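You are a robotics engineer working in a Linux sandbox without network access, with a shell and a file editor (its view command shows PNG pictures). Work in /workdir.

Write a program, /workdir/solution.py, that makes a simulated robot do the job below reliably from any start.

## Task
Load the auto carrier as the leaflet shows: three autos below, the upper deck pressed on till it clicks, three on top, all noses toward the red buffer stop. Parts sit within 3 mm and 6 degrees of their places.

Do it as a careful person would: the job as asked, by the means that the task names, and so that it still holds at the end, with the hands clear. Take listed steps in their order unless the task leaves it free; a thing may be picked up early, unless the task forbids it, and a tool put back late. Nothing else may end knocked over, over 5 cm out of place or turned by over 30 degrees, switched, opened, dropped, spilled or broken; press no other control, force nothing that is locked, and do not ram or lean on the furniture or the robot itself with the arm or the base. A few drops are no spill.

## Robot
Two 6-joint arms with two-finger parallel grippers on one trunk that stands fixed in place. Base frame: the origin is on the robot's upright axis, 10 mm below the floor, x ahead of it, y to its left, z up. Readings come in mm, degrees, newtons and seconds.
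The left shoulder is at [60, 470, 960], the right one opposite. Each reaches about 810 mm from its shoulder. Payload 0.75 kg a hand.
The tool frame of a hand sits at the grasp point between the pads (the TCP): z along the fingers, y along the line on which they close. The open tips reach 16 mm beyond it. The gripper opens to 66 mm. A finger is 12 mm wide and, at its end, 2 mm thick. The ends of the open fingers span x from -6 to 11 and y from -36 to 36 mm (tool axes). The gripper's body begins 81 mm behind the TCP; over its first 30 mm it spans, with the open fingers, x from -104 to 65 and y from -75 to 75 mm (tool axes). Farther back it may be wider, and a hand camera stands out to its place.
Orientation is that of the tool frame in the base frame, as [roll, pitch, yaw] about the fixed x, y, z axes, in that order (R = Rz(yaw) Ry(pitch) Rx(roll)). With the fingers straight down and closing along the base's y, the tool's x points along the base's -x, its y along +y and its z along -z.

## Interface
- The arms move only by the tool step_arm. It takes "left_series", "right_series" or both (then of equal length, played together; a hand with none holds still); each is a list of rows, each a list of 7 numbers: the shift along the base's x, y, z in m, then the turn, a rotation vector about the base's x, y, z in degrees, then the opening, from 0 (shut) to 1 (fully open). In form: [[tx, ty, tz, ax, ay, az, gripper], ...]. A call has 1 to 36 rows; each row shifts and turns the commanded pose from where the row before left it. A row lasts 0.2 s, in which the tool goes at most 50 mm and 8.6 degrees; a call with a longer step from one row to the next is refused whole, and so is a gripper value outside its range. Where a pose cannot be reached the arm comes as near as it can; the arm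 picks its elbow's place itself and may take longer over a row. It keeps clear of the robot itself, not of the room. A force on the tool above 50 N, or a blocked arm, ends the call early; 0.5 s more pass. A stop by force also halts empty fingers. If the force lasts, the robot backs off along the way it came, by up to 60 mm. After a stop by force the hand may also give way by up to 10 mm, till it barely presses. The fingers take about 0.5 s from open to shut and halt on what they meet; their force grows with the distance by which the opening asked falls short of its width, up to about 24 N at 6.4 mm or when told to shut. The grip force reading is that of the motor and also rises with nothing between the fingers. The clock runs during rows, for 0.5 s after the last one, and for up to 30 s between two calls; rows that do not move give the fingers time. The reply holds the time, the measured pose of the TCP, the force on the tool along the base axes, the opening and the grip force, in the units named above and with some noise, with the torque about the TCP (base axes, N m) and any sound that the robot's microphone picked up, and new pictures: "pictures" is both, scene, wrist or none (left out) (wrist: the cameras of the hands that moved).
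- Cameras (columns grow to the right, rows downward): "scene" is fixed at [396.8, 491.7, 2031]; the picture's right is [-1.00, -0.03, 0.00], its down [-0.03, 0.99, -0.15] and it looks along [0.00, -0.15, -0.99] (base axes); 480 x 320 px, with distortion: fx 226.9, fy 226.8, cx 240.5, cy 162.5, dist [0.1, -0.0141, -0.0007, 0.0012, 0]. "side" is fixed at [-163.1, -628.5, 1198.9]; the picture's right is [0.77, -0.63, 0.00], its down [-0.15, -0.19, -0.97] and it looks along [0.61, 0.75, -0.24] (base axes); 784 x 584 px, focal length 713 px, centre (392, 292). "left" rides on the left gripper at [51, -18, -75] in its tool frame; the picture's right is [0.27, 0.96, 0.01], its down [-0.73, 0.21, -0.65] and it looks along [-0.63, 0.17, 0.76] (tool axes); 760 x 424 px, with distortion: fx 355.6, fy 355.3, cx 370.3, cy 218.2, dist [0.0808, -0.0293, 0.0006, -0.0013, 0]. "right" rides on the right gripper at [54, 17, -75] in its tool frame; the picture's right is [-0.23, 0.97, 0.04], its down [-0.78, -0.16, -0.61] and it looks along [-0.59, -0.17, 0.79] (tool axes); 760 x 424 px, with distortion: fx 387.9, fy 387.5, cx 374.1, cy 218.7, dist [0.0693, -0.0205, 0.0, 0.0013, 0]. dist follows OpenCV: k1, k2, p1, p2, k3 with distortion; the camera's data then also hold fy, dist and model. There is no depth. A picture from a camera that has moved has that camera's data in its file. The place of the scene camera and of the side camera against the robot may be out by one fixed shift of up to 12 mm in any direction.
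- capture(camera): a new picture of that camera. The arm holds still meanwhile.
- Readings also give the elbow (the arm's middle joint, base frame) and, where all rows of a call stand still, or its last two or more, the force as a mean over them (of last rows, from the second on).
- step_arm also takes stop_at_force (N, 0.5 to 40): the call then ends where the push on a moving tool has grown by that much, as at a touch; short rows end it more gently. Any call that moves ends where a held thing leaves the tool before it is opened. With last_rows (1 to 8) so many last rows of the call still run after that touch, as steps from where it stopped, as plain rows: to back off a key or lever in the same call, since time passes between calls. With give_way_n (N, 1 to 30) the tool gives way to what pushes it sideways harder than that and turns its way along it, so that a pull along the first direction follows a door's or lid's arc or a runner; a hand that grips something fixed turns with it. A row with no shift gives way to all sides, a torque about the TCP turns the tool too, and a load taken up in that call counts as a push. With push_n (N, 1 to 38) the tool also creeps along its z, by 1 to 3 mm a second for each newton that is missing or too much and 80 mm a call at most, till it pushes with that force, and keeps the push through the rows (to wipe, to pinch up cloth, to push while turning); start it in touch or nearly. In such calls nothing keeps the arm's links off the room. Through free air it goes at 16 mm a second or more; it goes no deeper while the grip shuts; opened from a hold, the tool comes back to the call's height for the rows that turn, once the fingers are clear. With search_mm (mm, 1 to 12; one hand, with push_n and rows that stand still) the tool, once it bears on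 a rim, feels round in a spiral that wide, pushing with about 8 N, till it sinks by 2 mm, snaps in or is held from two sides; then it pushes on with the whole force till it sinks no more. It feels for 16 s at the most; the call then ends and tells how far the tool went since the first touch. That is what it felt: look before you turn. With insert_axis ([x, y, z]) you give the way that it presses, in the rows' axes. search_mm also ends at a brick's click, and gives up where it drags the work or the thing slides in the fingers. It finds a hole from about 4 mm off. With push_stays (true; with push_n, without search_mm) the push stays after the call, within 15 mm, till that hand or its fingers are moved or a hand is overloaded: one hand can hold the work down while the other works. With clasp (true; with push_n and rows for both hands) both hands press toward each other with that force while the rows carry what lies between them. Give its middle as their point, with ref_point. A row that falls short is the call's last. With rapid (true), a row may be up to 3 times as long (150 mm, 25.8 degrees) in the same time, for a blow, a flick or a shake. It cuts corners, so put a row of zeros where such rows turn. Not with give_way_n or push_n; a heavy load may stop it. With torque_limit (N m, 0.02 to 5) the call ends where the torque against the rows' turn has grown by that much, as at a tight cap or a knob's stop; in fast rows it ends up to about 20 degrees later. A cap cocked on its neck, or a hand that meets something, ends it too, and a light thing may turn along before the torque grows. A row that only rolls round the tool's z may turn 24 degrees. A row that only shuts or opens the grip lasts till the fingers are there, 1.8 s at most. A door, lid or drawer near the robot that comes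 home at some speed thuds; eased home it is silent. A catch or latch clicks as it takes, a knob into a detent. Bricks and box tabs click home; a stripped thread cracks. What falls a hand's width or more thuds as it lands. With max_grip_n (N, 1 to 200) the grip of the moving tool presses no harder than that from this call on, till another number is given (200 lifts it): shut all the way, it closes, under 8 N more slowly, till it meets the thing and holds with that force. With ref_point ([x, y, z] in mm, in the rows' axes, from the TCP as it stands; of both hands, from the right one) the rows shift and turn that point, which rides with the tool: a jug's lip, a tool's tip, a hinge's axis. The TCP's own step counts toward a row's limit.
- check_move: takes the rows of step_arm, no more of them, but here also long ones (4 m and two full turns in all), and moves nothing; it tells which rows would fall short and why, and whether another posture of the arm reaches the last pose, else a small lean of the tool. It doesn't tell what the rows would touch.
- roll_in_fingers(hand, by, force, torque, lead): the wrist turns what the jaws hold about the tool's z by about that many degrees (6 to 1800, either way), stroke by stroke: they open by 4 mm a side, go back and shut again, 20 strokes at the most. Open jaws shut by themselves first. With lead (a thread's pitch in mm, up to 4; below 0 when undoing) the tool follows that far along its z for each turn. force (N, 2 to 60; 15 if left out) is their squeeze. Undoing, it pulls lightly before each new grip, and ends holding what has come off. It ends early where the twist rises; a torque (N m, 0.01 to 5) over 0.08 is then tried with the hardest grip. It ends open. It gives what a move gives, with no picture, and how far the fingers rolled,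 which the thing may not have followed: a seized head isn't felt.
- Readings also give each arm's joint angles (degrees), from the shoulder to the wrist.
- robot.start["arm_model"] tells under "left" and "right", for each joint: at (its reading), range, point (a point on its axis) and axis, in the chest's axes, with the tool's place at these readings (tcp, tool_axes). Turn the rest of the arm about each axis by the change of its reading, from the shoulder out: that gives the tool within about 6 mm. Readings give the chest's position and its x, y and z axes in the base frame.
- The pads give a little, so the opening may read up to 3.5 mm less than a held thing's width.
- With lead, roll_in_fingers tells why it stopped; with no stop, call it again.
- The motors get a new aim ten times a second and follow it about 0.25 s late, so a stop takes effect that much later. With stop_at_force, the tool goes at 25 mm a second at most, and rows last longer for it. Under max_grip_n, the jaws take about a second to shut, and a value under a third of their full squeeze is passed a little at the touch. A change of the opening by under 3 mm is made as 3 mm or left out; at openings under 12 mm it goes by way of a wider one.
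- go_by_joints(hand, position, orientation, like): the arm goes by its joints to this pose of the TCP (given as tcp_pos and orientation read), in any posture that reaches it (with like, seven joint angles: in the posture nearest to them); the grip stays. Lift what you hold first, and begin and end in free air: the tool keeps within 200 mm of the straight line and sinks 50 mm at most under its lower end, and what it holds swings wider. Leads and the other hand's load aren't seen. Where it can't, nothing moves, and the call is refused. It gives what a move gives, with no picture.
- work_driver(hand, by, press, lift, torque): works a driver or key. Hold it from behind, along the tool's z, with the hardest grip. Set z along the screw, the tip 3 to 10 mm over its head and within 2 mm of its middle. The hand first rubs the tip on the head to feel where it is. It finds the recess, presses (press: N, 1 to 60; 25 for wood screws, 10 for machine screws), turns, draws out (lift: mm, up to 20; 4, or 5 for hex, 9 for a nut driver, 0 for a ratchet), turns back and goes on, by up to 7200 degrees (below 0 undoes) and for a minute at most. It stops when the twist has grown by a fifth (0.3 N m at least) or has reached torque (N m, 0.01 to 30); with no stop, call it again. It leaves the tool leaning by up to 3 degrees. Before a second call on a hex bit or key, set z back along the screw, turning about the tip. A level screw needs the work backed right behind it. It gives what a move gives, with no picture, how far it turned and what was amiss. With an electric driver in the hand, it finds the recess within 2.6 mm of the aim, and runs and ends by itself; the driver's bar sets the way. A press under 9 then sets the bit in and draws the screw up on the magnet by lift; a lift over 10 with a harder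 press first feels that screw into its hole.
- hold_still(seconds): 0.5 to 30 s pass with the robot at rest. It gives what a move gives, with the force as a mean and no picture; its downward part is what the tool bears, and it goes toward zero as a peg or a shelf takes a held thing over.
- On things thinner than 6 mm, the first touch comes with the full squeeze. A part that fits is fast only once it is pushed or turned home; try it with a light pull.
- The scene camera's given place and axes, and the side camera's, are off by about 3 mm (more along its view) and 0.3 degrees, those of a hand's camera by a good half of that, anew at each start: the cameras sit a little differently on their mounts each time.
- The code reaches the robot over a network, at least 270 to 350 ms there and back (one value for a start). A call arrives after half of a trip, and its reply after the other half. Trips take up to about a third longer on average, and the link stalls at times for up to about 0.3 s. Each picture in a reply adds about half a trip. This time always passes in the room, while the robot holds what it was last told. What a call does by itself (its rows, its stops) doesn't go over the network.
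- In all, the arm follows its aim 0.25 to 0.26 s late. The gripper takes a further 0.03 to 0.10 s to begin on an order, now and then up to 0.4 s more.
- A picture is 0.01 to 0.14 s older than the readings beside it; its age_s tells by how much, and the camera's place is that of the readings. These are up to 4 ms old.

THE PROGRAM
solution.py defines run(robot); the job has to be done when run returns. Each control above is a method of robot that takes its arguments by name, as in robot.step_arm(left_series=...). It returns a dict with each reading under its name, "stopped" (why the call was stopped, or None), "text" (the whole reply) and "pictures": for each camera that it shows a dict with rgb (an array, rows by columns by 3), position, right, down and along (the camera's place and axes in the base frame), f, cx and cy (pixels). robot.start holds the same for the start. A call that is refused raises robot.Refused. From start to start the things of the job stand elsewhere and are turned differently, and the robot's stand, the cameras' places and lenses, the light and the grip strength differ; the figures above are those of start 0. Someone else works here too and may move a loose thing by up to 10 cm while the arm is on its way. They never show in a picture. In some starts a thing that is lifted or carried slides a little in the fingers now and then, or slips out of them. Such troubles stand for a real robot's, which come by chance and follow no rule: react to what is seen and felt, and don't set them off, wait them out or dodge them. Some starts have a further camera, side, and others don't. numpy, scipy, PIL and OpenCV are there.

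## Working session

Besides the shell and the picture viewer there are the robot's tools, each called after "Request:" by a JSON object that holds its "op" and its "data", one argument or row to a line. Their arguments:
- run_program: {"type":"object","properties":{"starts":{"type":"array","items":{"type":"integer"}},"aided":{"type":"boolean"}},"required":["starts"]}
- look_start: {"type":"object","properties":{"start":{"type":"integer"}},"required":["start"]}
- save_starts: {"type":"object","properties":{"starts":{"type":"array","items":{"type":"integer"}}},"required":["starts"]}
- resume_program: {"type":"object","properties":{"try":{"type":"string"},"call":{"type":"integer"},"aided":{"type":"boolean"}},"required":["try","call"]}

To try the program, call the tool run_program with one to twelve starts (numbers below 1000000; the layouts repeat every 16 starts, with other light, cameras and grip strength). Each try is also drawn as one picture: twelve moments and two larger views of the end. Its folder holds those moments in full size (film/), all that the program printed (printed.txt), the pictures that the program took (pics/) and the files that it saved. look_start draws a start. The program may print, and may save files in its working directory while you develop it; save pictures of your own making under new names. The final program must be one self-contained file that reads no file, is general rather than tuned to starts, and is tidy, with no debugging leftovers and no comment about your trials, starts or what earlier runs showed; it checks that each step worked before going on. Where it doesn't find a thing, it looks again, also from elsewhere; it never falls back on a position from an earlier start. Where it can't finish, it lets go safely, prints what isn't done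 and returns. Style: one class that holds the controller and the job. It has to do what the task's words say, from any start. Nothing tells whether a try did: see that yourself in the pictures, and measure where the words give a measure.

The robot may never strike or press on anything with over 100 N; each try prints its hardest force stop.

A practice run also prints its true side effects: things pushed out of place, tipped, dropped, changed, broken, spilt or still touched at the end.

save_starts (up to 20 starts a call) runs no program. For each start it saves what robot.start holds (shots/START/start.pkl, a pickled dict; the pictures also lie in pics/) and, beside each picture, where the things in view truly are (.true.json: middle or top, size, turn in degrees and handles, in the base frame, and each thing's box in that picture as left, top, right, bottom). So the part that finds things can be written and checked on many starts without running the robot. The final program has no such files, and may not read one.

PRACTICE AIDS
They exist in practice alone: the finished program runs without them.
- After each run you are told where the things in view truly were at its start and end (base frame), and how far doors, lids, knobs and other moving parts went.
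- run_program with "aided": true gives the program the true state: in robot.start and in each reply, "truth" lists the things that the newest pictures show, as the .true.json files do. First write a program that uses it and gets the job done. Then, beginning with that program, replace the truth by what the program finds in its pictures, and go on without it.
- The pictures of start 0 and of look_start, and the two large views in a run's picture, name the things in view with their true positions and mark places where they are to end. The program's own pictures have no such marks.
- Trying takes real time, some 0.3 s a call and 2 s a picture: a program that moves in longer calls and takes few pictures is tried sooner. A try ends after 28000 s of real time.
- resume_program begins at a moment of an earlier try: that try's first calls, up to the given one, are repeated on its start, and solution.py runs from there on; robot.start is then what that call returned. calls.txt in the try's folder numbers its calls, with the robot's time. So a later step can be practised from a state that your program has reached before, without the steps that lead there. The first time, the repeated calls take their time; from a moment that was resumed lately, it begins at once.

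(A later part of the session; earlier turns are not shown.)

Request:
{"op": "run_program", "data": {
  "starts": [91,92,93,94,95,96,97,98,99,100,101,102]
}}

```text
start 91: the program ran to its end; ended at 530 s after 233 calls; force stops 0; side effects: none; picture: runs/027_start91/film.png
truly, at the start (base frame, mm): auto carrier middle [450.0, 283.0, 817.0], turned -105.0 degrees; red model coupe middle [346.0, -94.0, 810.0], turned -142.0 degrees; teal model wagon middle [360.0, 48.0, 810.0], turned 18.0 degrees; yellow model pickup middle [428.0, -184.0, 810.0], turned -137.0 degrees; blue model van middle [356.0, -162.0, 810.0], turned 82.0 degrees; white model coupe middle [414.0, -116.0, 810.0], turned -111.0 degrees; orange model wagon middle [362.0, -34.0, 810.0], turned 170.0 degrees; upper deck middle [501.0, -34.0, 815.0], turned 78.0 degrees; board of autos middle [420.0, -65.0, 798.0], turned -93.0 degrees; model auto transporter middle [619.0, -203.0, 891.0], turned -94.0 degrees; sliding door of the long model boxcar middle [614.0, 261.0, 827.0], slid to -0.0 (shut 0.0, open 24.0); long model boxcar middle [630.0, 260.0, 824.0], turned -94.0 degrees; tweezer leg middle [624.0, -34.0, 800.0], turned to -0.0 degrees (shut 0.0, open 3.0); painting stand middle [619.0, -203.0, 854.0], turned -94.0 degrees; brake end truck of the long model boxcar middle [634.0, 322.0, 805.0], turned to -0.0 degrees (shut -15.0, open 15.0); roofwalk model boxcar middle [665.0, 242.0, 825.0], turned -94.0 degrees
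truly, at the end (base frame, mm): auto carrier middle [452.0, 282.0, 817.0], turned -104.0 degrees; red model coupe middle [471.0, 357.0, 842.0], turned -104.0 degrees; teal model wagon middle [452.0, 282.0, 842.0], turned -104.0 degrees; yellow model pickup middle [434.0, 207.0, 842.0], turned -104.0 degrees; blue model van middle [472.0, 357.0, 866.0], turned -103.0 degrees; white model coupe middle [453.0, 282.0, 866.0], turned -104.0 degrees; orange model wagon middle [433.0, 207.0, 866.0], turned -104.0 degrees; upper deck middle [452.0, 282.0, 847.0], turned -104.0 degrees; model auto transporter middle [619.0, -203.0, 891.0], turned -94.0 degrees; board of autos middle [420.0, -65.0, 798.0], turned -93.0 degrees; painting stand middle [619.0, -203.0, 854.0], turned -94.0 degrees; sliding door of the long model boxcar middle [614.0, 261.0, 827.0], slid to -0.0 (shut 0.0, open 24.0); long model boxcar middle [630.0, 260.0, 824.0], turned -94.0 degrees; kit box lid middle [631.0, -518.0, 843.0], turned -55.0 degrees
truly, parts that move: sliding door of the long model boxcar slides from 0 (shut) to 24 (open) mm: -0 at the start, -0 to -0 on the way, -0 at the end; tweezer leg turns from 0 (shut) to 3 (open) degrees: -0 at the start, -0 to -0 on the way, -0 at the end; brake end truck of the long model boxcar turns from -15 (shut) to 15 (open) degrees: -0 at the start, -0 to -0 on the way, -0 at the end; outer plain end wheelset of the long model boxcar turns from 0 (shut) to 360 (open) degrees: 0 at the start, 0 to 0 on the way, 0 at the end; outer plain end wheelset of the roofwalk model box turns from 0 (shut) to 360 (open) degrees: 0 at the start, 0 to 0 on the way, 0 at the end; outer brake end wheelset of the heavily chipped mo turns from 0 (shut) to 360 (open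) degrees: 0 at the start, 0 to 0 on the way, 0 at the end; plain end truck of the long model boxcar turns from -15 (shut) to 15 (open) degrees: 0 at the start, 0 to 0 on the way, 0 at the end; outer brake end wheelset of the long model boxcar turns from 0 (shut) to 360 (open) degrees: 0 at the start, 0 to 0 on the way, 0 at the end
The carrier is loaded.

start 92: the program ran to its end; ended at 518 s after 229 calls; force stops 0; side effects: none; picture: runs/027_start92/film.png
truly, at the start (base frame, mm): auto carrier middle [491.0, 179.0, 820.0], turned -127.0 degrees; red model coupe middle [369.0, -32.0, 815.0], turned 73.0 degrees; orange model wagon middle [412.0, -275.0, 815.0], turned -20.0 degrees; yellow model pickup middle [411.0, -30.0, 815.0], turned -85.0 degrees; blue model van middle [439.0, -118.0, 815.0], turned 105.0 degrees; white model coupe middle [460.0, -214.0, 815.0], turned 171.0 degrees; teal model wagon middle [397.0, -127.0, 815.0], turned 94.0 degrees; upper deck middle [516.0, -129.0, 820.0], turned 99.0 degrees; board of autos middle [456.0, -138.0, 804.0], turned -81.0 degrees; model auto transporter middle [678.0, -322.0, 890.0], turned -91.0 degrees; tweezer leg middle [646.0, -129.0, 805.0], turned to -0.0 degrees (shut 0.0, open 3.0); steel tweezers middle [653.0, -130.0, 802.0], turned 174.0 degrees; painting stand middle [678.0, -322.0, 855.0], turned -91.0 degrees; rod tube stopper middle [704.0, -62.0, 809.0], turned -85.0 degrees
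truly, at the end (base frame, mm): auto carrier middle [492.0, 179.0, 820.0], turned -127.0 degrees; red model coupe middle [534.0, 234.0, 843.0], turned -127.0 degrees; orange model wagon middle [492.0, 179.0, 843.0], turned -126.0 degrees; yellow model pickup middle [450.0, 123.0, 843.0], turned -127.0 degrees; blue model van middle [534.0, 235.0, 865.0], turned -127.0 degrees; white model coupe middle [492.0, 178.0, 865.0], turned -127.0 degrees; teal model wagon middle [450.0, 122.0, 865.0], turned -127.0 degrees; upper deck middle [492.0, 179.0, 848.0], turned -127.0 degrees; board of autos middle [458.0, -138.0, 804.0], turned -81.0 degrees; model auto transporter middle [678.0, -322.0, 890.0], turned -91.0 degrees; auto carrier leaflet middle [550.0, 565.0, 927.0], turned -98.0 degrees
truly, parts that move: tweezer leg turns from 0 (shut) to 3 (open) degrees: -0 at the start, -0 to -0 on the way, -0 at the end; sliding door of the long model boxcar slides from 0 (shut) to 26 (open) mm: 0 at the start, 0 to 0 on the way, 0 at the end; brake end truck of the long model boxcar turns from -15 (shut) to 15 (open) degrees: 0 at the start, 0 to 0 on the way, 0 at the end; plain end truck of the long model boxcar turns from -15 (shut) to 15 (open) degrees: 0 at the start, 0 to 0 on the way, 0 at the end; outer plain end wheelset of the long model boxcar turns from 0 (shut) to 360 (open) degrees: 0 at the start, 0 to 0 on the way, 0 at the end; inner brake end wheelset of the long model boxcar turns from 0 (shut) to 360 (open) degrees: 0 at the start, 0 to 0 on the way, 0 at the end; inner plain end wheelset of the long model boxcar turns from 0 (shut) to 360 (open) degrees: 0 at the start, 0 to 0 on the way, 0 at the end; outer brake end wheelset of the long model boxcar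 turns from 0 (shut) to 360 (open) degrees: 0 at the start, 0 to 0 on the way, 0 at the end
The carrier is loaded.

start 93: the program ran to its end; ended at 774 s after 307 calls; force stops 0; side effects: none; picture: runs/027_start93/film.png
truly, at the start (base frame, mm): auto carrier middle [466.0, 274.0, 824.0], turned -3.0 degrees; red model coupe middle [360.0, -55.0, 817.0], turned 146.0 degrees; orange model wagon middle [400.0, -295.0, 817.0], turned 105.0 degrees; yellow model pickup middle [408.0, -208.0, 817.0], turned -153.0 degrees; blue model van middle [378.0, -149.0, 817.0], turned -38.0 degrees; white model coupe middle [322.0, -248.0, 817.0], turned -127.0 degrees; teal model wagon middle [425.0, -90.0, 817.0], turned 58.0 degrees; upper deck middle [494.0, -115.0, 822.0], turned -105.0 degrees; board of autos middle [409.0, -170.0, 805.0], turned -95.0 degrees; model auto transporter middle [586.0, -310.0, 904.0], turned -97.0 degrees; painting stand middle [586.0, -310.0, 864.0], turned -97.0 degrees; tweezer leg middle [632.0, -144.0, 807.0], turned to -0.0 degrees (shut 0.0, open 3.0); steel tweezers middle [640.0, -145.0, 804.0], turned 172.0 degrees; rod tube stopper middle [668.0, -24.0, 811.0], turned 88.0 degrees; sliding door of the long model boxcar middle [624.0, 201.0, 834.0], slid to 0.0 (shut 0.0, open 24.0); blue round brush middle [698.0, 10.0, 808.0], turned 1.0 degrees
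truly, at the end (base frame, mm): auto carrier middle [467.0, 275.0, 824.0], turned -2.0 degrees; red model coupe middle [392.0, 279.0, 848.0], turned -2.0 degrees; orange model wagon middle [467.0, 276.0, 849.0], turned -3.0 degrees; yellow model pickup middle [541.0, 272.0, 849.0], turned -3.0 degrees; blue model van middle [392.0, 279.0, 871.0], turned -4.0 degrees; white model coupe middle [466.0, 275.0, 872.0], turned -1.0 degrees; teal model wagon middle [353.0, 26.0, 813.0], turned 19.0 degrees; upper deck middle [467.0, 276.0, 854.0], turned -2.0 degrees; board of autos middle [409.0, -170.0, 805.0], turned -95.0 degrees; model auto transporter middle [586.0, -310.0, 904.0], turned -97.0 degrees; painting stand middle [586.0, -310.0, 864.0], turned -97.0 degrees; auto carrier leaflet middle [470.0, 586.0, 931.0], turned -94.0 degrees; kit box lid middle [567.0, -581.0, 849.0], turned -99.0 degrees; kit box middle [567.0, -581.0, 831.0], turned -99.0 degrees; long model boxcar middle [640.0, 200.0, 831.0], turned -94.0 degrees
truly, parts that move: tweezer leg turns from 0 (shut) to 3 (open) degrees: -0 at the start, -0 to -0 on the way, -0 at the end; sliding door of the long model boxcar slides from 0 (shut) to 24 (open) mm: 0 at the start, 0 to 0 on the way, 0 at the end; brake end truck of the long model boxcar turns from -15 (shut) to 15 (open) degrees: -0 at the start, -0 to -0 on the way, -0 at the end; plain end truck of the long model boxcar turns from -15 (shut) to 15 (open) degrees: 0 at the start, 0 to 0 on the way, 0 at the end; inner plain end wheelset of the long model boxcar turns from 0 (shut) to 360 (open) degrees: 0 at the start, 0 to 1.9 on the way, 1.9 at the end; outer plain end wheelset of the long model boxcar turns from 0 (shut) to 360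 (open) degrees: 1.9 at the start, 1.9 to 1.9 on the way, 1.9 at the end
Setback: the yellow pickup has slipped out of the fingers.
Setback: the teal wagon has slipped out of the fingers.
Setback: the teal wagon is not where it was.
Setback: the teal wagon is not where it was.
Setback: there is no way to take the teal wagon.
Setback: there is no way to take the teal wagon.
Setback: there is no way to take the teal wagon.
Setback: there is no way to take the teal wagon.
Setback: there is no way to take the teal wagon.
Setback: there is no way to take the teal wagon.
Setback: there is no way to take the teal wagon.
Setback: there is no way to take the teal wagon.
Setback: there is no way to take the teal wagon.
Setback: there is no way to take the teal wagon.
Stopped, as the teal wagon could not be put in its place. Not done: the autos on top.

start 94: the program ran to its end; ended at 932 s after 397 calls; force stops 0; side effects: none; picture: runs/027_start94/film.png
truly, at the start (base frame, mm): auto carrier middle [468.0, 225.0, 826.0], turned -5.0 degrees; red model coupe middle [321.0, -71.0, 817.0], turned -41.0 degrees; orange model wagon middle [321.0, -150.0, 819.0], turned 47.0 degrees; yellow model pickup middle [362.0, -230.0, 819.0], turned -156.0 degrees; blue model van middle [301.0, -236.0, 819.0], turned 109.0 degrees; white model coupe middle [339.0, 28.0, 818.0], turned 26.0 degrees; teal model wagon middle [388.0, -13.0, 819.0], turned -85.0 degrees; upper deck middle [482.0, -59.0, 824.0], turned -117.0 degrees; board of autos middle [398.0, -120.0, 808.0], turned -96.0 degrees; model auto transporter middle [591.0, -229.0, 893.0], turned -97.0 degrees; painting stand middle [591.0, -229.0, 859.0], turned -97.0 degrees; tweezer leg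 middle [595.0, -75.0, 810.0], turned to -0.0 degrees (shut 0.0, open 3.0); steel tweezers middle [602.0, -78.0, 806.0], turned 161.0 degrees; sliding door of the long model boxcar middle [626.0, 219.0, 839.0], slid to 0.0 (shut 0.0, open 26.0); long model boxcar middle [642.0, 217.0, 835.0], turned -98.0 degrees; plain end truck of the long model boxcar middle [633.0, 150.0, 815.0], turned to 0.0 degrees (shut -15.0, open 15.0)
truly, at the end (base frame, mm): auto carrier middle [468.0, 225.0, 826.0], turned -5.0 degrees; red model coupe middle [399.0, 231.0, 848.0], turned -5.0 degrees; orange model wagon middle [467.0, 224.0, 848.0], turned -5.0 degrees; yellow model pickup middle [536.0, 219.0, 849.0], turned -6.0 degrees; blue model van middle [398.0, 231.0, 869.0], turned -6.0 degrees; white model coupe middle [467.0, 225.0, 870.0], turned -5.0 degrees; teal model wagon middle [537.0, 219.0, 871.0], turned -5.0 degrees; upper deck middle [468.0, 225.0, 853.0], turned 175.0 degrees; board of autos middle [393.0, -124.0, 808.0], turned -97.0 degrees; model auto transporter middle [591.0, -229.0, 893.0], turned -97.0 degrees; kit box lid middle [531.0, -510.0, 852.0], turned -63.0 degrees; kit box middle [531.0, -510.0, 834.0], turned -63.0 degrees; painting stand middle [591.0, -229.0, 859.0], turned -97.0 degrees; resin floor casting middle [662.0, -305.0, 807.0], turned -101.0 degrees
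truly, parts that move: tweezer leg turns from 0 (shut) to 3 (open) degrees: -0 at the start, -0 to -0 on the way, -0 at the end; sliding door of the long model boxcar slides from 0 (shut) to 26 (open) mm: 0 at the start, 0 to 0 on the way, 0 at the end; plain end truck of the long model boxcar turns from -15 (shut) to 15 (open) degrees: 0 at the start, 0 to 0 on the way, -0 at the end; outer plain end wheelset of the long model boxcar turns from 0 (shut) to 360 (open) degrees: 0 at the start, -0.2 to 0 on the way, -0.2 at the end; brake end truck of the long model boxcar turns from -15 (shut) to 15 (open) degrees: 0 at the start, 0 to 0 on the way, 0 at the end; plain end truck of the roofwalk model boxcar turns from -15 (shut) to 15 (open) degrees: 0 at the start, 0 to 0 on the way, -0 at the end; outer plain end wheelset of the roofwalk model box turns from 0 (shut) to 360 (open) degrees: 0 at the start, -0.2 to 0 on the way, -0.2 at the end; outer brake end wheelset of the heavily chipped mo turns from 0 (shut) to 360 (open) degrees: 0 at the start, -0.2 to 0 on the way, -0.2 at the end
Setback: the teal wagon is not where it was.
The carrier is loaded.

start 95: the program ran to its end; ended at 694 s after 311 calls; force stops 0; side effects: none; picture: runs/027_start95/film.png
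truly, at the start (base frame, mm): auto carrier middle [543.0, 137.0, 813.0], turned 21.0 degrees; red model coupe middle [455.0, -123.0, 806.0], turned 95.0 degrees; teal model wagon middle [409.0, -15.0, 806.0], turned 23.0 degrees; yellow model pickup middle [380.0, -133.0, 806.0], turned 78.0 degrees; blue model van middle [488.0, -17.0, 806.0], turned -157.0 degrees; white model coupe middle [424.0, -213.0, 806.0], turned -82.0 degrees; orange model wagon middle [371.0, -204.0, 806.0], turned 71.0 degrees; upper deck middle [514.0, -156.0, 810.0], turned -114.0 degrees; board of autos middle [449.0, -136.0, 795.0], turned -107.0 degrees; model auto transporter middle [620.0, -263.0, 890.0], turned -114.0 degrees; sliding door of the long model boxcar middle [703.0, 157.0, 824.0], slid to -0.0 (shut 0.0, open 24.0)
truly, at the end (base frame, mm): auto carrier middle [542.0, 140.0, 813.0], turned 22.0 degrees; red model coupe middle [475.0, 114.0, 835.0], turned 21.0 degrees; teal model wagon middle [541.0, 140.0, 836.0], turned 21.0 degrees; yellow model pickup middle [608.0, 166.0, 837.0], turned 21.0 degrees; blue model van middle [476.0, 113.0, 857.0], turned 22.0 degrees; white model coupe middle [542.0, 140.0, 858.0], turned 22.0 degrees; orange model wagon middle [607.0, 166.0, 859.0], turned 22.0 degrees; upper deck middle [542.0, 140.0, 841.0], turned 22.0 degrees; board of autos middle [449.0, -135.0, 795.0], turned -107.0 degrees; model auto transporter middle [620.0, -263.0, 890.0], turned -114.0 degrees; painting stand middle [620.0, -263.0, 852.0], turned -114.0 degrees; kit box lid middle [578.0, -579.0, 839.0], turned -65.0 degrees
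truly, parts that move: sliding door of the long model boxcar slides from 0 (shut) to 24 (open) mm: -0 at the start, -0 to -0 on the way, -0 at the end; plain end truck of the long model boxcar turns from -15 (shut) to 15 (open) degrees: 0 at the start, 0 to 0 on the way, 0 at the end; brake end truck of the long model boxcar turns from -15 (shut) to 15 (open) degrees: -0 at the start, -0 to -0 on the way, -0 at the end; tweezer leg turns from 0 (shut) to 3 (open) degrees: -0 at the start, -0 to -0 on the way, -0 at the end; inner plain end wheelset of the long model boxcar turns from 0 (shut) to 360 (open) degrees: 0 at the start, 0 to 0 on the way, 0 at the end; outer plain end wheelset of the long model boxcar turns from 0 (shut) to 360 (open) degrees: 0 at the start, 0 to 0 on the way, 0 at the end; outer plain end wheelset of the roofwalk model box turns from 0 (shut) to 360 (open) degrees: 0 at the start, 0 to 0 on the way, 0 at the end; plain end truck of the roofwalk model boxcar turns from -15 (shut) to 15 (open) degrees: 0 at the start, 0 to 0 on the way, 0 at the end
The carrier is loaded.

start 96: the program ran to its end; ended at 607 s after 262 calls; force stops 0; side effects: none; picture: runs/027_start96/film.png
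truly, at the start (base frame, mm): auto carrier middle [455.0, 221.0, 833.0], turned -134.0 degrees; red model coupe middle [410.0, -77.0, 824.0], turned -50.0 degrees; teal model wagon middle [473.0, -16.0, 824.0], turned -115.0 degrees; yellow model pickup middle [403.0, -151.0, 824.0], turned 82.0 degrees; blue model van middle [441.0, -182.0, 824.0], turned 70.0 degrees; white model coupe middle [391.0, 33.0, 822.0], turned -70.0 degrees; orange model wagon middle [478.0, 53.0, 822.0], turned -50.0 degrees; upper deck middle [544.0, -156.0, 830.0], turned -71.0 degrees; board of autos middle [468.0, -82.0, 813.0], turned -81.0 degrees; model auto transporter middle [681.0, -150.0, 910.0], turned -74.0 degrees; painting stand middle [681.0, -150.0, 871.0], turned -74.0 degrees; tweezer leg middle [661.0, 26.0, 814.0], turned to -0.0 degrees (shut 0.0, open 3.0); steel tweezers middle [668.0, 27.0, 811.0], turned -172.0 degrees; sliding door of the long model boxcar middle [603.0, 300.0, 842.0], slid to -0.0 (shut 0.0, open 24.0); long model boxcar middle [619.0, 303.0, 838.0], turned -79.0 degrees; plain end truck of the long model boxcar middle [631.0, 241.0, 819.0], turned to -0.0 degrees (shut -15.0, open 15.0)
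truly, at the end (base frame, mm): auto carrier middle [455.0, 221.0, 833.0], turned -134.0 degrees; red model coupe middle [509.0, 275.0, 859.0], turned -134.0 degrees; teal model wagon middle [455.0, 220.0, 858.0], turned -135.0 degrees; yellow model pickup middle [400.0, 165.0, 857.0], turned -135.0 degrees; blue model van middle [508.0, 276.0, 883.0], turned -134.0 degrees; white model coupe middle [454.0, 220.0, 882.0], turned -134.0 degrees; orange model wagon middle [401.0, 165.0, 881.0], turned -134.0 degrees; upper deck middle [454.0, 220.0, 863.0], turned -134.0 degrees; board of autos middle [468.0, -82.0, 813.0], turned -81.0 degrees; sliding door of the long model boxcar middle [603.0, 300.0, 842.0], slid to -0.0 (shut 0.0, open 24.0); long model boxcar middle [619.0, 303.0, 838.0], turned -79.0 degrees; model auto transporter middle [681.0, -150.0, 910.0], turned -74.0 degrees; plain end truck of the long model boxcar middle [631.0, 241.0, 819.0], turned to -0.0 degrees (shut -15.0, open 15.0)
truly, parts that move: tweezer leg turns from 0 (shut) to 3 (open) degrees: -0 at the start, -0 to -0 on the way, -0 at the end; sliding door of the long model boxcar slides from 0 (shut) to 24 (open) mm: -0 at the start, -0 to -0 on the way, -0 at the end; plain end truck of the long model boxcar turns from -15 (shut) to 15 (open) degrees: -0 at the start, -0 to -0 on the way, -0 at the end; brake end truck of the long model boxcar turns from -15 (shut) to 15 (open) degrees: -0 at the start, -0 to -0 on the way, -0 at the end; outer plain end wheelset of the long model boxcar turns from 0 (shut) to 360 (open) degrees: 0 at the start, 0 to 0 on the way, 0 at the end
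Setback: the teal wagon is not where it was.
Setback: the deck is not where it was.
Setback: the deck is not where it was.
The carrier is loaded.

start 97: the program ran to its end; ended at 490 s after 212 calls; force stops 0; side effects: none; picture: runs/027_start97/film.png
truly, at the start (base frame, mm): auto carrier middle [538.0, 337.0, 824.0], turned -103.0 degrees; red model coupe middle [411.0, -3.0, 819.0], turned -16.0 degrees; orange model wagon middle [432.0, 76.0, 819.0], turned 78.0 degrees; yellow model pickup middle [384.0, 60.0, 819.0], turned 95.0 degrees; blue model van middle [379.0, -56.0, 819.0], turned 66.0 degrees; white model coupe middle [411.0, -155.0, 819.0], turned -172.0 degrees; teal model wagon middle [453.0, -122.0, 819.0], turned -15.0 degrees; upper deck middle [500.0, 0.0, 823.0], turned 93.0 degrees; board of autos middle [439.0, -27.0, 808.0], turned -85.0 degrees; model auto transporter middle [608.0, -166.0, 898.0], turned -104.0 degrees; painting stand middle [608.0, -166.0, 862.0], turned -104.0 degrees; tweezer leg middle [694.0, -8.0, 810.0], turned to -0.0 degrees (shut 0.0, open 3.0); rod tube stopper middle [691.0, 56.0, 813.0], turned 85.0 degrees; steel tweezers middle [701.0, -8.0, 807.0], turned -176.0 degrees; blue round brush middle [719.0, 89.0, 811.0], turned -2.0 degrees
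truly, at the end (base frame, mm): auto carrier middle [541.0, 336.0, 824.0], turned -103.0 degrees; red model coupe middle [556.0, 402.0, 846.0], turned -103.0 degrees; orange model wagon middle [541.0, 336.0, 846.0], turned -103.0 degrees; yellow model pickup middle [526.0, 270.0, 846.0], turned -103.0 degrees; blue model van middle [557.0, 402.0, 867.0], turned -102.0 degrees; white model coupe middle [541.0, 335.0, 867.0], turned -103.0 degrees; teal model wagon middle [527.0, 270.0, 867.0], turned -103.0 degrees; upper deck middle [541.0, 336.0, 851.0], turned -103.0 degrees; model auto transporter middle [608.0, -166.0, 898.0], turned -104.0 degrees; kit box lid middle [574.0, -489.0, 853.0], turned -77.0 degrees; kit box middle [574.0, -489.0, 834.0], turned -77.0 degrees; board of autos middle [439.0, -27.0, 808.0], turned -85.0 degrees; painting stand middle [608.0, -166.0, 862.0], turned -104.0 degrees
truly, parts that move: tweezer leg turns from 0 (shut) to 3 (open) degrees: -0 at the start, -0 to -0 on the way, -0 at the end; sliding door of the long model boxcar slides from 0 (shut) to 25 (open) mm: 0 at the start, 0 to 0 on the way, 0 at the end; plain end truck of the long model boxcar turns from -15 (shut) to 15 (open) degrees: 0 at the start, 0 to 0 on the way, 0 at the end; inner plain end wheelset of the long model boxcar turns from 0 (shut) to 360 (open) degrees: 0 at the start, 0 to 0 on the way, 0 at the end; brake end truck of the long model boxcar turns from -15 (shut) to 15 (open) degrees: -0 at the start, -0 to -0 on the way, -0 at the end; outer plain end wheelset of the long model boxcar turns from 0 (shut) to 360 (open) degrees: 0 at the start, 0 to 0 on the way, 0 at the end; outer brake end wheelset of the long model boxcar turns from 0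 (shut) to 360 (open) degrees: 0 at the start, 0 to 0 on the way, 0 at the end; inner brake end wheelset of the long model boxcar turns from 0 (shut) to 360 (open) degrees: 0 at the start, 0 to 0 on the way, 0 at the end
The carrier is loaded.

start 98: the program ran to its end; ended at 735 s after 330 calls; force stops 0; side effects: none; picture: runs/027_start98/film.png
truly, at the start (base frame, mm): auto carrier middle [468.0, 168.0, 822.0], turned -94.0 degrees; red model coupe middle [519.0, -277.0, 816.0], turned 179.0 degrees; orange model wagon middle [510.0, -186.0, 816.0], turned 113.0 degrees; yellow model pickup middle [460.0, -230.0, 816.0], turned 111.0 degrees; blue model van middle [439.0, -89.0, 816.0], turned 43.0 degrees; white model coupe middle [501.0, -71.0, 816.0], turned 129.0 degrees; teal model wagon middle [449.0, -159.0, 816.0], turned 37.0 degrees; upper deck middle [572.0, -147.0, 821.0], turned 100.0 degrees; sliding door of the long model boxcar middle [639.0, 190.0, 834.0], slid to -0.0 (shut 0.0, open 24.0); long model boxcar middle [654.0, 193.0, 830.0], turned -79.0 degrees; brake end truck of the long model boxcar middle [642.0, 255.0, 811.0], turned to -0.0 degrees (shut -15.0, open 15.0); plain end truck of the long model boxcar middle [667.0, 131.0, 811.0], turned to 0.0 degrees (shut -15.0, open 15.0); roofwalk model boxcar middle [693.0, 185.0, 831.0], turned -79.0 degrees; board of autos middle [511.0, -157.0, 805.0], turned -80.0 degrees
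truly, at the end (base frame, mm): auto carrier middle [472.0, 167.0, 822.0], turned -94.0 degrees; red model coupe middle [477.0, 240.0, 846.0], turned -94.0 degrees; orange model wagon middle [471.0, 167.0, 846.0], turned -94.0 degrees; yellow model pickup middle [468.0, 93.0, 846.0], turned -93.0 degrees; blue model van middle [476.0, 241.0, 869.0], turned -95.0 degrees; white model coupe middle [472.0, 167.0, 869.0], turned -93.0 degrees; teal model wagon middle [467.0, 93.0, 869.0], turned -93.0 degrees; upper deck middle [472.0, 167.0, 851.0], turned 86.0 degrees; board of autos middle [512.0, -161.0, 805.0], turned -80.0 degrees; auto carrier leaflet middle [377.0, 598.0, 931.0], turned -80.0 degrees
truly, parts that move: sliding door of the long model boxcar slides from 0 (shut) to 24 (open) mm: -0 at the start, -0 to -0 on the way, -0 at the end; brake end truck of the long model boxcar turns from -15 (shut) to 15 (open) degrees: -0 at the start, -0 to -0 on the way, -0 at the end; plain end truck of the long model boxcar turns from -15 (shut) to 15 (open) degrees: 0 at the start, 0 to 0 on the way, 0 at the end; tweezer leg turns from 0 (shut) to 3 (open) degrees: -0 at the start, -0 to -0 on the way, -0 at the end; outer brake end wheelset of the long model boxcar turns from 0 (shut) to 360 (open) degrees: 0 at the start, 0 to 0 on the way, 0 at the end; inner brake end wheelset of the long model boxcar turns from 0 (shut) to 360 (open) degrees: 0 at the start, 0 to 0 on the way, 0 at the end; inner plain end wheelset of the long model boxcar turns from 0 (shut) to 360 (open) degrees: 0 at the start, 0 to 0 on the way, 0 at the end; outer plain end wheelset of the long model boxcar turns from 0 (shut) to 360 (open) degrees: 0 at the start, 0 to 0 on the way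, 0 at the end
The carrier is loaded.

start 99: the program ran to its end; ended at 701 s after 297 calls; force stops 0; side effects: none; picture: runs/027_start99/film.png
truly, at the start (base frame, mm): auto carrier middle [518.0, 285.0, 813.0], turned -75.0 degrees; red model coupe middle [480.0, 1.0, 807.0], turned -75.0 degrees; teal model wagon middle [489.0, -140.0, 807.0], turned -83.0 degrees; yellow model pickup middle [566.0, -90.0, 807.0], turned 6.0 degrees; blue model van middle [484.0, -66.0, 807.0], turned -32.0 degrees; white model coupe middle [544.0, -194.0, 807.0], turned -177.0 degrees; orange model wagon middle [529.0, -30.0, 807.0], turned 98.0 degrees; upper deck middle [625.0, -61.0, 812.0], turned 99.0 degrees; sliding door of the long model boxcar middle [656.0, 280.0, 826.0], slid to 0.0 (shut 0.0, open 25.0); long model boxcar middle [672.0, 284.0, 823.0], turned -75.0 degrees; brake end truck of the long model boxcar middle [655.0, 348.0, 803.0], turned to 0.0 degrees (shut -15.0, open 15.0); plain end truck of the long model boxcar middle [689.0, 220.0, 803.0], turned to 0.0 degrees (shut -15.0, open 15.0); roofwalk model boxcar middle [711.0, 279.0, 822.0], turned -76.0 degrees; heavily chipped model boxcar middle [748.0, 289.0, 822.0], turned -76.0 degrees; paint-stained mixing cup middle [724.0, 388.0, 813.0], turned -76.0 degrees; board of autos middle [558.0, -93.0, 796.0], turned -86.0 degrees
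truly, at the end (base frame, mm): auto carrier middle [518.0, 285.0, 813.0], turned -75.0 degrees; red model coupe middle [499.0, 354.0, 836.0], turned -75.0 degrees; teal model wagon middle [518.0, 285.0, 836.0], turned -75.0 degrees; yellow model pickup middle [537.0, 216.0, 836.0], turned -75.0 degrees; blue model van middle [500.0, 354.0, 859.0], turned -74.0 degrees; white model coupe middle [518.0, 286.0, 859.0], turned -75.0 degrees; orange model wagon middle [537.0, 216.0, 859.0], turned -75.0 degrees; upper deck middle [518.0, 285.0, 841.0], turned 105.0 degrees; board of autos middle [557.0, -94.0, 796.0], turned -86.0 degrees
truly, parts that move: sliding door of the long model boxcar slides from 0 (shut) to 25 (open) mm: 0 at the start, 0 to 0 on the way, 0 at the end; brake end truck of the long model boxcar turns from -15 (shut) to 15 (open) degrees: 0 at the start, 0 to 0 on the way, 0 at the end; plain end truck of the long model boxcar turns from -15 (shut) to 15 (open) degrees: 0 at the start, 0 to 0 on the way, 0 at the end; tweezer leg turns from 0 (shut) to 3 (open) degrees: -0 at the start, -0 to -0 on the way, -0 at the end; outer plain end wheelset of the long model boxcar turns from 0 (shut) to 360 (open) degrees: 0 at the start, 0 to 0 on the way, 0 at the end; outer brake end wheelset of the long model boxcar turns from 0 (shut) to 360 (open) degrees: 0 at the start, 0 to 0 on the way, 0 at the end; inner brake end wheelset of the long model boxcar turns from 0 (shut) to 360 (open) degrees: 0 at the start, 0 to 0 on the way, 0 at the end; inner plain end wheelset of the long model boxcar turns from 0 (shut) to 360 (open) degrees: 0 at the start, 0 to 0 on the way, 0 at the end
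The carrier is loaded.

start 100: the program ran to its end; ended at 446 s after 203 calls; force stops 0; side effects: none; picture: runs/027_start100/film.png
truly, at the start (base frame, mm): auto carrier middle [413.0, 277.0, 811.0], turned 162.0 degrees; red model coupe middle [386.0, -163.0, 806.0], turned -83.0 degrees; orange model wagon middle [400.0, 33.0, 806.0], turned -80.0 degrees; yellow model pickup middle [341.0, 44.0, 806.0], turned -132.0 degrees; blue model van middle [304.0, -140.0, 806.0], turned 121.0 degrees; white model coupe middle [323.0, -42.0, 806.0], turned -127.0 degrees; teal model wagon middle [386.0, -56.0, 806.0], turned -49.0 degrees; upper deck middle [453.0, -78.0, 810.0], turned 78.0 degrees; board of autos middle [390.0, -80.0, 795.0], turned -101.0 degrees; tweezer leg middle [564.0, -67.0, 797.0], turned to -0.0 degrees (shut 0.0, open 3.0); model auto transporter middle [585.0, -264.0, 885.0], turned -85.0 degrees; steel tweezers middle [571.0, -65.0, 794.0], turned -159.0 degrees; painting stand middle [585.0, -264.0, 849.0], turned -85.0 degrees; rod tube stopper middle [643.0, 110.0, 801.0], turned -80.0 degrees; resin floor casting middle [695.0, -201.0, 794.0], turned -82.0 degrees; sliding door of the long model boxcar middle [595.0, 335.0, 826.0], slid to -0.0 (shut 0.0, open 26.0)
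truly, at the end (base frame, mm): auto carrier middle [413.0, 277.0, 811.0], turned 161.0 degrees; red model coupe middle [476.0, 256.0, 834.0], turned 161.0 degrees; orange model wagon middle [413.0, 278.0, 833.0], turned 161.0 degrees; yellow model pickup middle [350.0, 298.0, 833.0], turned 162.0 degrees; blue model van middle [477.0, 256.0, 855.0], turned 161.0 degrees; white model coupe middle [413.0, 278.0, 854.0], turned 161.0 degrees; teal model wagon middle [350.0, 298.0, 854.0], turned 162.0 degrees; upper deck middle [413.0, 277.0, 838.0], turned -19.0 degrees; model auto transporter middle [585.0, -264.0, 885.0], turned -85.0 degrees; board of autos middle [390.0, -80.0, 795.0], turned -101.0 degrees; painting stand middle [585.0, -264.0, 849.0], turned -85.0 degrees; long model boxcar middle [612.0, 334.0, 822.0], turned -93.0 degrees; auto carrier leaflet middle [418.0, 651.0, 915.0], turned -89.0 degrees; tweezer leg middle [564.0, -67.0, 797.0], turned to -0.0 degrees (shut 0.0, open 3.0)
truly, parts that move: tweezer leg turns from 0 (shut) to 3 (open) degrees: -0 at the start, -0 to -0 on the way, -0 at the end; sliding door of the long model boxcar slides from 0 (shut) to 26 (open) mm: -0 at the start, -0 to -0 on the way, 0 at the end; brake end truck of the long model boxcar turns from -15 (shut) to 15 (open) degrees: 0 at the start, 0 to 0 on the way, -0 at the end; plain end truck of the long model boxcar turns from -15 (shut) to 15 (open) degrees: 0 at the start, 0 to 0 on the way, -0 at the end; outer plain end wheelset of the long model boxcar turns from 0 (shut) to 360 (open) degrees: 0 at the start, 0 to 0.1 on the way, 0.1 at the end; inner plain end wheelset of the long model boxcar turns from 0 (shut) to 360 (open) degrees: 0 at the start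, 0 to 0.1 on the way, 0.1 at the end
Setback: the red coupe is not where it was.
The carrier is loaded.

start 101: the program ran to its end; ended at 729 s after 320 calls; force stops 0; side effects: none; picture: runs/027_start101/film.png
truly, at the start (base frame, mm): auto carrier middle [474.0, 223.0, 825.0], turned 145.0 degrees; red model coupe middle [483.0, -235.0, 819.0], turned 53.0 degrees; teal model wagon middle [512.0, -25.0, 819.0], turned -22.0 degrees; yellow model pickup middle [442.0, -6.0, 819.0], turned 152.0 degrees; blue model van middle [515.0, -109.0, 819.0], turned 38.0 degrees; white model coupe middle [541.0, -164.0, 819.0], turned 4.0 degrees; orange model wagon middle [470.0, -165.0, 819.0], turned -138.0 degrees; upper deck middle [587.0, -83.0, 824.0], turned 99.0 degrees; sliding door of the long model boxcar middle [640.0, 281.0, 837.0], slid to -0.0 (shut 0.0, open 25.0); long model boxcar middle [656.0, 284.0, 833.0], turned -78.0 degrees; board of autos middle [529.0, -93.0, 807.0], turned -81.0 degrees
truly, at the end (base frame, mm): auto carrier middle [477.0, 225.0, 825.0], turned 145.0 degrees; red model coupe middle [536.0, 185.0, 848.0], turned 145.0 degrees; teal model wagon middle [478.0, 226.0, 848.0], turned 145.0 degrees; yellow model pickup middle [419.0, 266.0, 847.0], turned 144.0 degrees; blue model van middle [535.0, 184.0, 870.0], turned 145.0 degrees; white model coupe middle [477.0, 226.0, 870.0], turned 146.0 degrees; orange model wagon middle [418.0, 266.0, 870.0], turned 144.0 degrees; upper deck middle [477.0, 225.0, 853.0], turned 145.0 degrees; board of autos middle [528.0, -94.0, 807.0], turned -80.0 degrees; sliding door of the long model boxcar middle [640.0, 280.0, 837.0], slid to 0.0 (shut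 0.0, open 25.0)
truly, parts that move: sliding door of the long model boxcar slides from 0 (shut) to 25 (open) mm: -0 at the start, -0 to -0 on the way, 0 at the end; brake end truck of the long model boxcar turns from -15 (shut) to 15 (open) degrees: -0 at the start, -0 to -0 on the way, -0 at the end; plain end truck of the long model boxcar turns from -15 (shut) to 15 (open) degrees: 0 at the start, 0 to 0 on the way, 0 at the end; tweezer leg turns from 0 (shut) to 3 (open) degrees: -0 at the start, -0 to -0 on the way, -0 at the end; inner brake end wheelset of the long model boxcar turns from 0 (shut) to 360 (open) degrees: 0 at the start, 0 to 0 on the way, 0 at the end; outer brake end wheelset of the long model boxcar turns from 0 (shut) to 360 (open) degrees: 0 at the start, 0 to 0 on the way, 0 at the end; outer plain end wheelset of the long model boxcar turns from 0 (shut) to 360 (open) degrees: 0 at the start, 0 to 0 on the way, 0 at the end; inner plain end wheelset of the long model boxcar turns from 0 (shut) to 360 (open) degrees: 0 at the start, 0 to 0 on the way, 0 at the end
The carrier is loaded.

start 102: the program ran to its end; ended at 499 s after 227 calls; force stops 0; side effects: none; picture: runs/027_start102/film.png
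truly, at the start (base frame, mm): auto carrier middle [417.0, 370.0, 819.0], turned -152.0 degrees; red model coupe middle [495.0, -68.0, 813.0], turned 77.0 degrees; teal model wagon middle [415.0, -118.0, 811.0], turned -14.0 degrees; yellow model pickup middle [498.0, -133.0, 813.0], turned -163.0 degrees; blue model van middle [448.0, 44.0, 813.0], turned -150.0 degrees; white model coupe middle [512.0, 42.0, 813.0], turned 72.0 degrees; orange model wagon middle [437.0, -56.0, 813.0], turned -177.0 degrees; upper deck middle [567.0, -37.0, 817.0], turned 93.0 degrees; board of autos middle [504.0, -60.0, 802.0], turned -93.0 degrees; model auto transporter middle [695.0, -176.0, 893.0], turned -106.0 degrees; sliding door of the long model boxcar middle [590.0, 372.0, 832.0], slid to 0.0 (shut 0.0, open 25.0); long model boxcar middle [606.0, 375.0, 829.0], turned -77.0 degrees; tweezer leg middle [690.0, 47.0, 804.0], turned to -0.0 degrees (shut 0.0, open 3.0); plain end truck of the long model boxcar middle [620.0, 312.0, 809.0], turned to 0.0 degrees (shut -15.0, open 15.0); painting stand middle [695.0, -176.0, 856.0], turned -106.0 degrees; steel tweezers middle [695.0, 52.0, 800.0], turned -142.0 degrees
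truly, at the end (base frame, mm): auto carrier middle [417.0, 370.0, 819.0], turned -152.0 degrees; red model coupe middle [477.0, 402.0, 842.0], turned -152.0 degrees; teal model wagon middle [417.0, 369.0, 842.0], turned -152.0 degrees; yellow model pickup middle [357.0, 337.0, 841.0], turned -152.0 degrees; blue model van middle [477.0, 401.0, 864.0], turned -152.0 degrees; white model coupe middle [417.0, 369.0, 863.0], turned -152.0 degrees; orange model wagon middle [357.0, 338.0, 862.0], turned -152.0 degrees; upper deck middle [417.0, 370.0, 846.0], turned 28.0 degrees; sliding door of the long model boxcar middle [590.0, 372.0, 832.0], slid to 0.0 (shut 0.0, open 25.0); board of autos middle [504.0, -60.0, 802.0], turned -93.0 degrees; long model boxcar middle [606.0, 375.0, 829.0], turned -77.0 degrees
truly, parts that move: sliding door of the long model boxcar slides from 0 (shut) to 25 (open) mm: 0 at the start, 0 to 0 on the way, 0 at the end; tweezer leg turns from 0 (shut) to 3 (open) degrees: -0 at the start, -0 to -0 on the way, -0 at the end; plain end truck of the long model boxcar turns from -15 (shut) to 15 (open) degrees: 0 at the start, 0 to 0 on the way, 0 at the end; brake end truck of the long model boxcar turns from -15 (shut) to 15 (open) degrees: 0 at the start, 0 to 0 on the way, 0 at the end; inner brake end wheelset of the long model boxcar turns from 0 (shut) to 360 (open) degrees: 0 at the start, 0 to 0.1 on the way, 0.1 at the end; outer brake end wheelset of the long model boxcar turns from 0 (shut) to 360 (open) degrees: 0 at the start, 0 to 0 on the way, 0 at the end
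The carrier is loaded.
```

```bash
cd /workdir; cmp solution.py runs/027_start93/solution.py && echo same; cp -r dev dev_027; cp solution.py dev_027/solution_027.py; ls runs/027_start93/pics | grep -v json | tail -30; tail -62 runs/027_start93/calls.txt | cut -c1-150; ls tools
```

```text
same
248_right.png
251_right.png
253_right.png
258_right.png
270_left.png
272_left.png
278_left.png
281_left.png
287_left.png
290_right.png
292_right.png
294_right.png
300_right.png
309_left.png
311_left.png
318_left.png
320_left.png
322_left.png
325_left.png
328_left.png
330_left.png
332_left.png
334_left.png
336_left.png
338_left.png
340_left.png
342_left.png
344_left.png
346_left.png
349_left.png
246 619.5 s step_arm
247 622.1 s step_arm
248 622.5 s capture
249 629.1 s step_arm
250 632.7 s step_arm
251 633.1 s capture
252 642.3 s step_arm
253 642.7 s capture
254 644.6 s step_arm
255 645.0 s capture
256 646.7 s step_arm
257 648.0 s step_arm
258 650.9 s step_arm
259 653.6 s step_arm
260 654.0 s capture
261 656.1 s step_arm
262 657.9 s step_arm
263 659.3 s step_arm
264 660.7 s step_arm
265 662.3 s step_arm
266 664.2 s step_arm
267 670.3 s step_arm
268 674.1 s step_arm
269 674.5 s capture
270 676.2 s step_arm
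271 676.6 s capture
272 678.8 s step_arm
273 680.1 s step_arm
274 683.0 s step_arm
275 686.1 s step_arm
276 688.9 s step_arm
277 689.3 s capture
278 696.4 s step_arm
279 696.8 s capture
280 705.4 s step_arm
281 705.7 s capture
282 716.0 s step_arm
283 718.0 s step_arm
284 718.4 s capture
285 725.5 s step_arm
286 725.9 s capture
287 731.6 s step_arm
288 732.0 s capture
289 735.5 s step_arm
290 735.8 s capture
291 739.3 s step_arm
292 739.7 s capture
293 743.2 s step_arm
294 743.6 s capture
295 747.1 s step_arm
296 747.5 s capture
297 751.0 s step_arm
298 751.4 s capture
299 754.9 s step_arm
300 755.3 s capture
301 758.8 s step_arm
302 759.2 s capture
303 762.5 s step_arm
304 762.9 s capture
305 766.4 s step_arm
306 766.8 s capture
307 773.9 s step_arm
a1.py
a2.py
a3.py
ag.pkl
ag1.py
ag2.pkl
ag2.py
ag3.py
alias.py
base.py
bias.py
build.py
c1.py
c2.py
c3.py
col.pkl
col1.py
col2.py
d1.py
d2.py
d3.py
dv.py
ed.py
end.py
fake.py
fing.py
fing2.py
gr.py
h1.py
h2.py
hist.py
jt.py
jt2.py
jt3.py
jt4.py
jt5.py
jumps.py
keep.py
kin.pkl
kin1.py
kin2.py
kin3.py
lag.py
land.py
land2.py
land3.py
lay.py
leaf1.py
leaf2.py
logs.py
mk1.py
mk2.py
mont.py
mounts.pkl
n.sh
o8.pkl
obs.pkl
off.py
ortho.py
ov.sh
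p1.py
p2.py
p3.py
p4.py
p5.py
p6.py
p7.py
p8.py
pmodels.py
q1.py
q2.py
q3.py
q4.py
refit.py
rel.py
replay.py
resume.py
s1.py
s2.py
s3.py
s4.py
s5.py
stand.py
stands.pkl
summ.py
sv.py
t1.py
tap.py
util.py
v1.py
val.json
```

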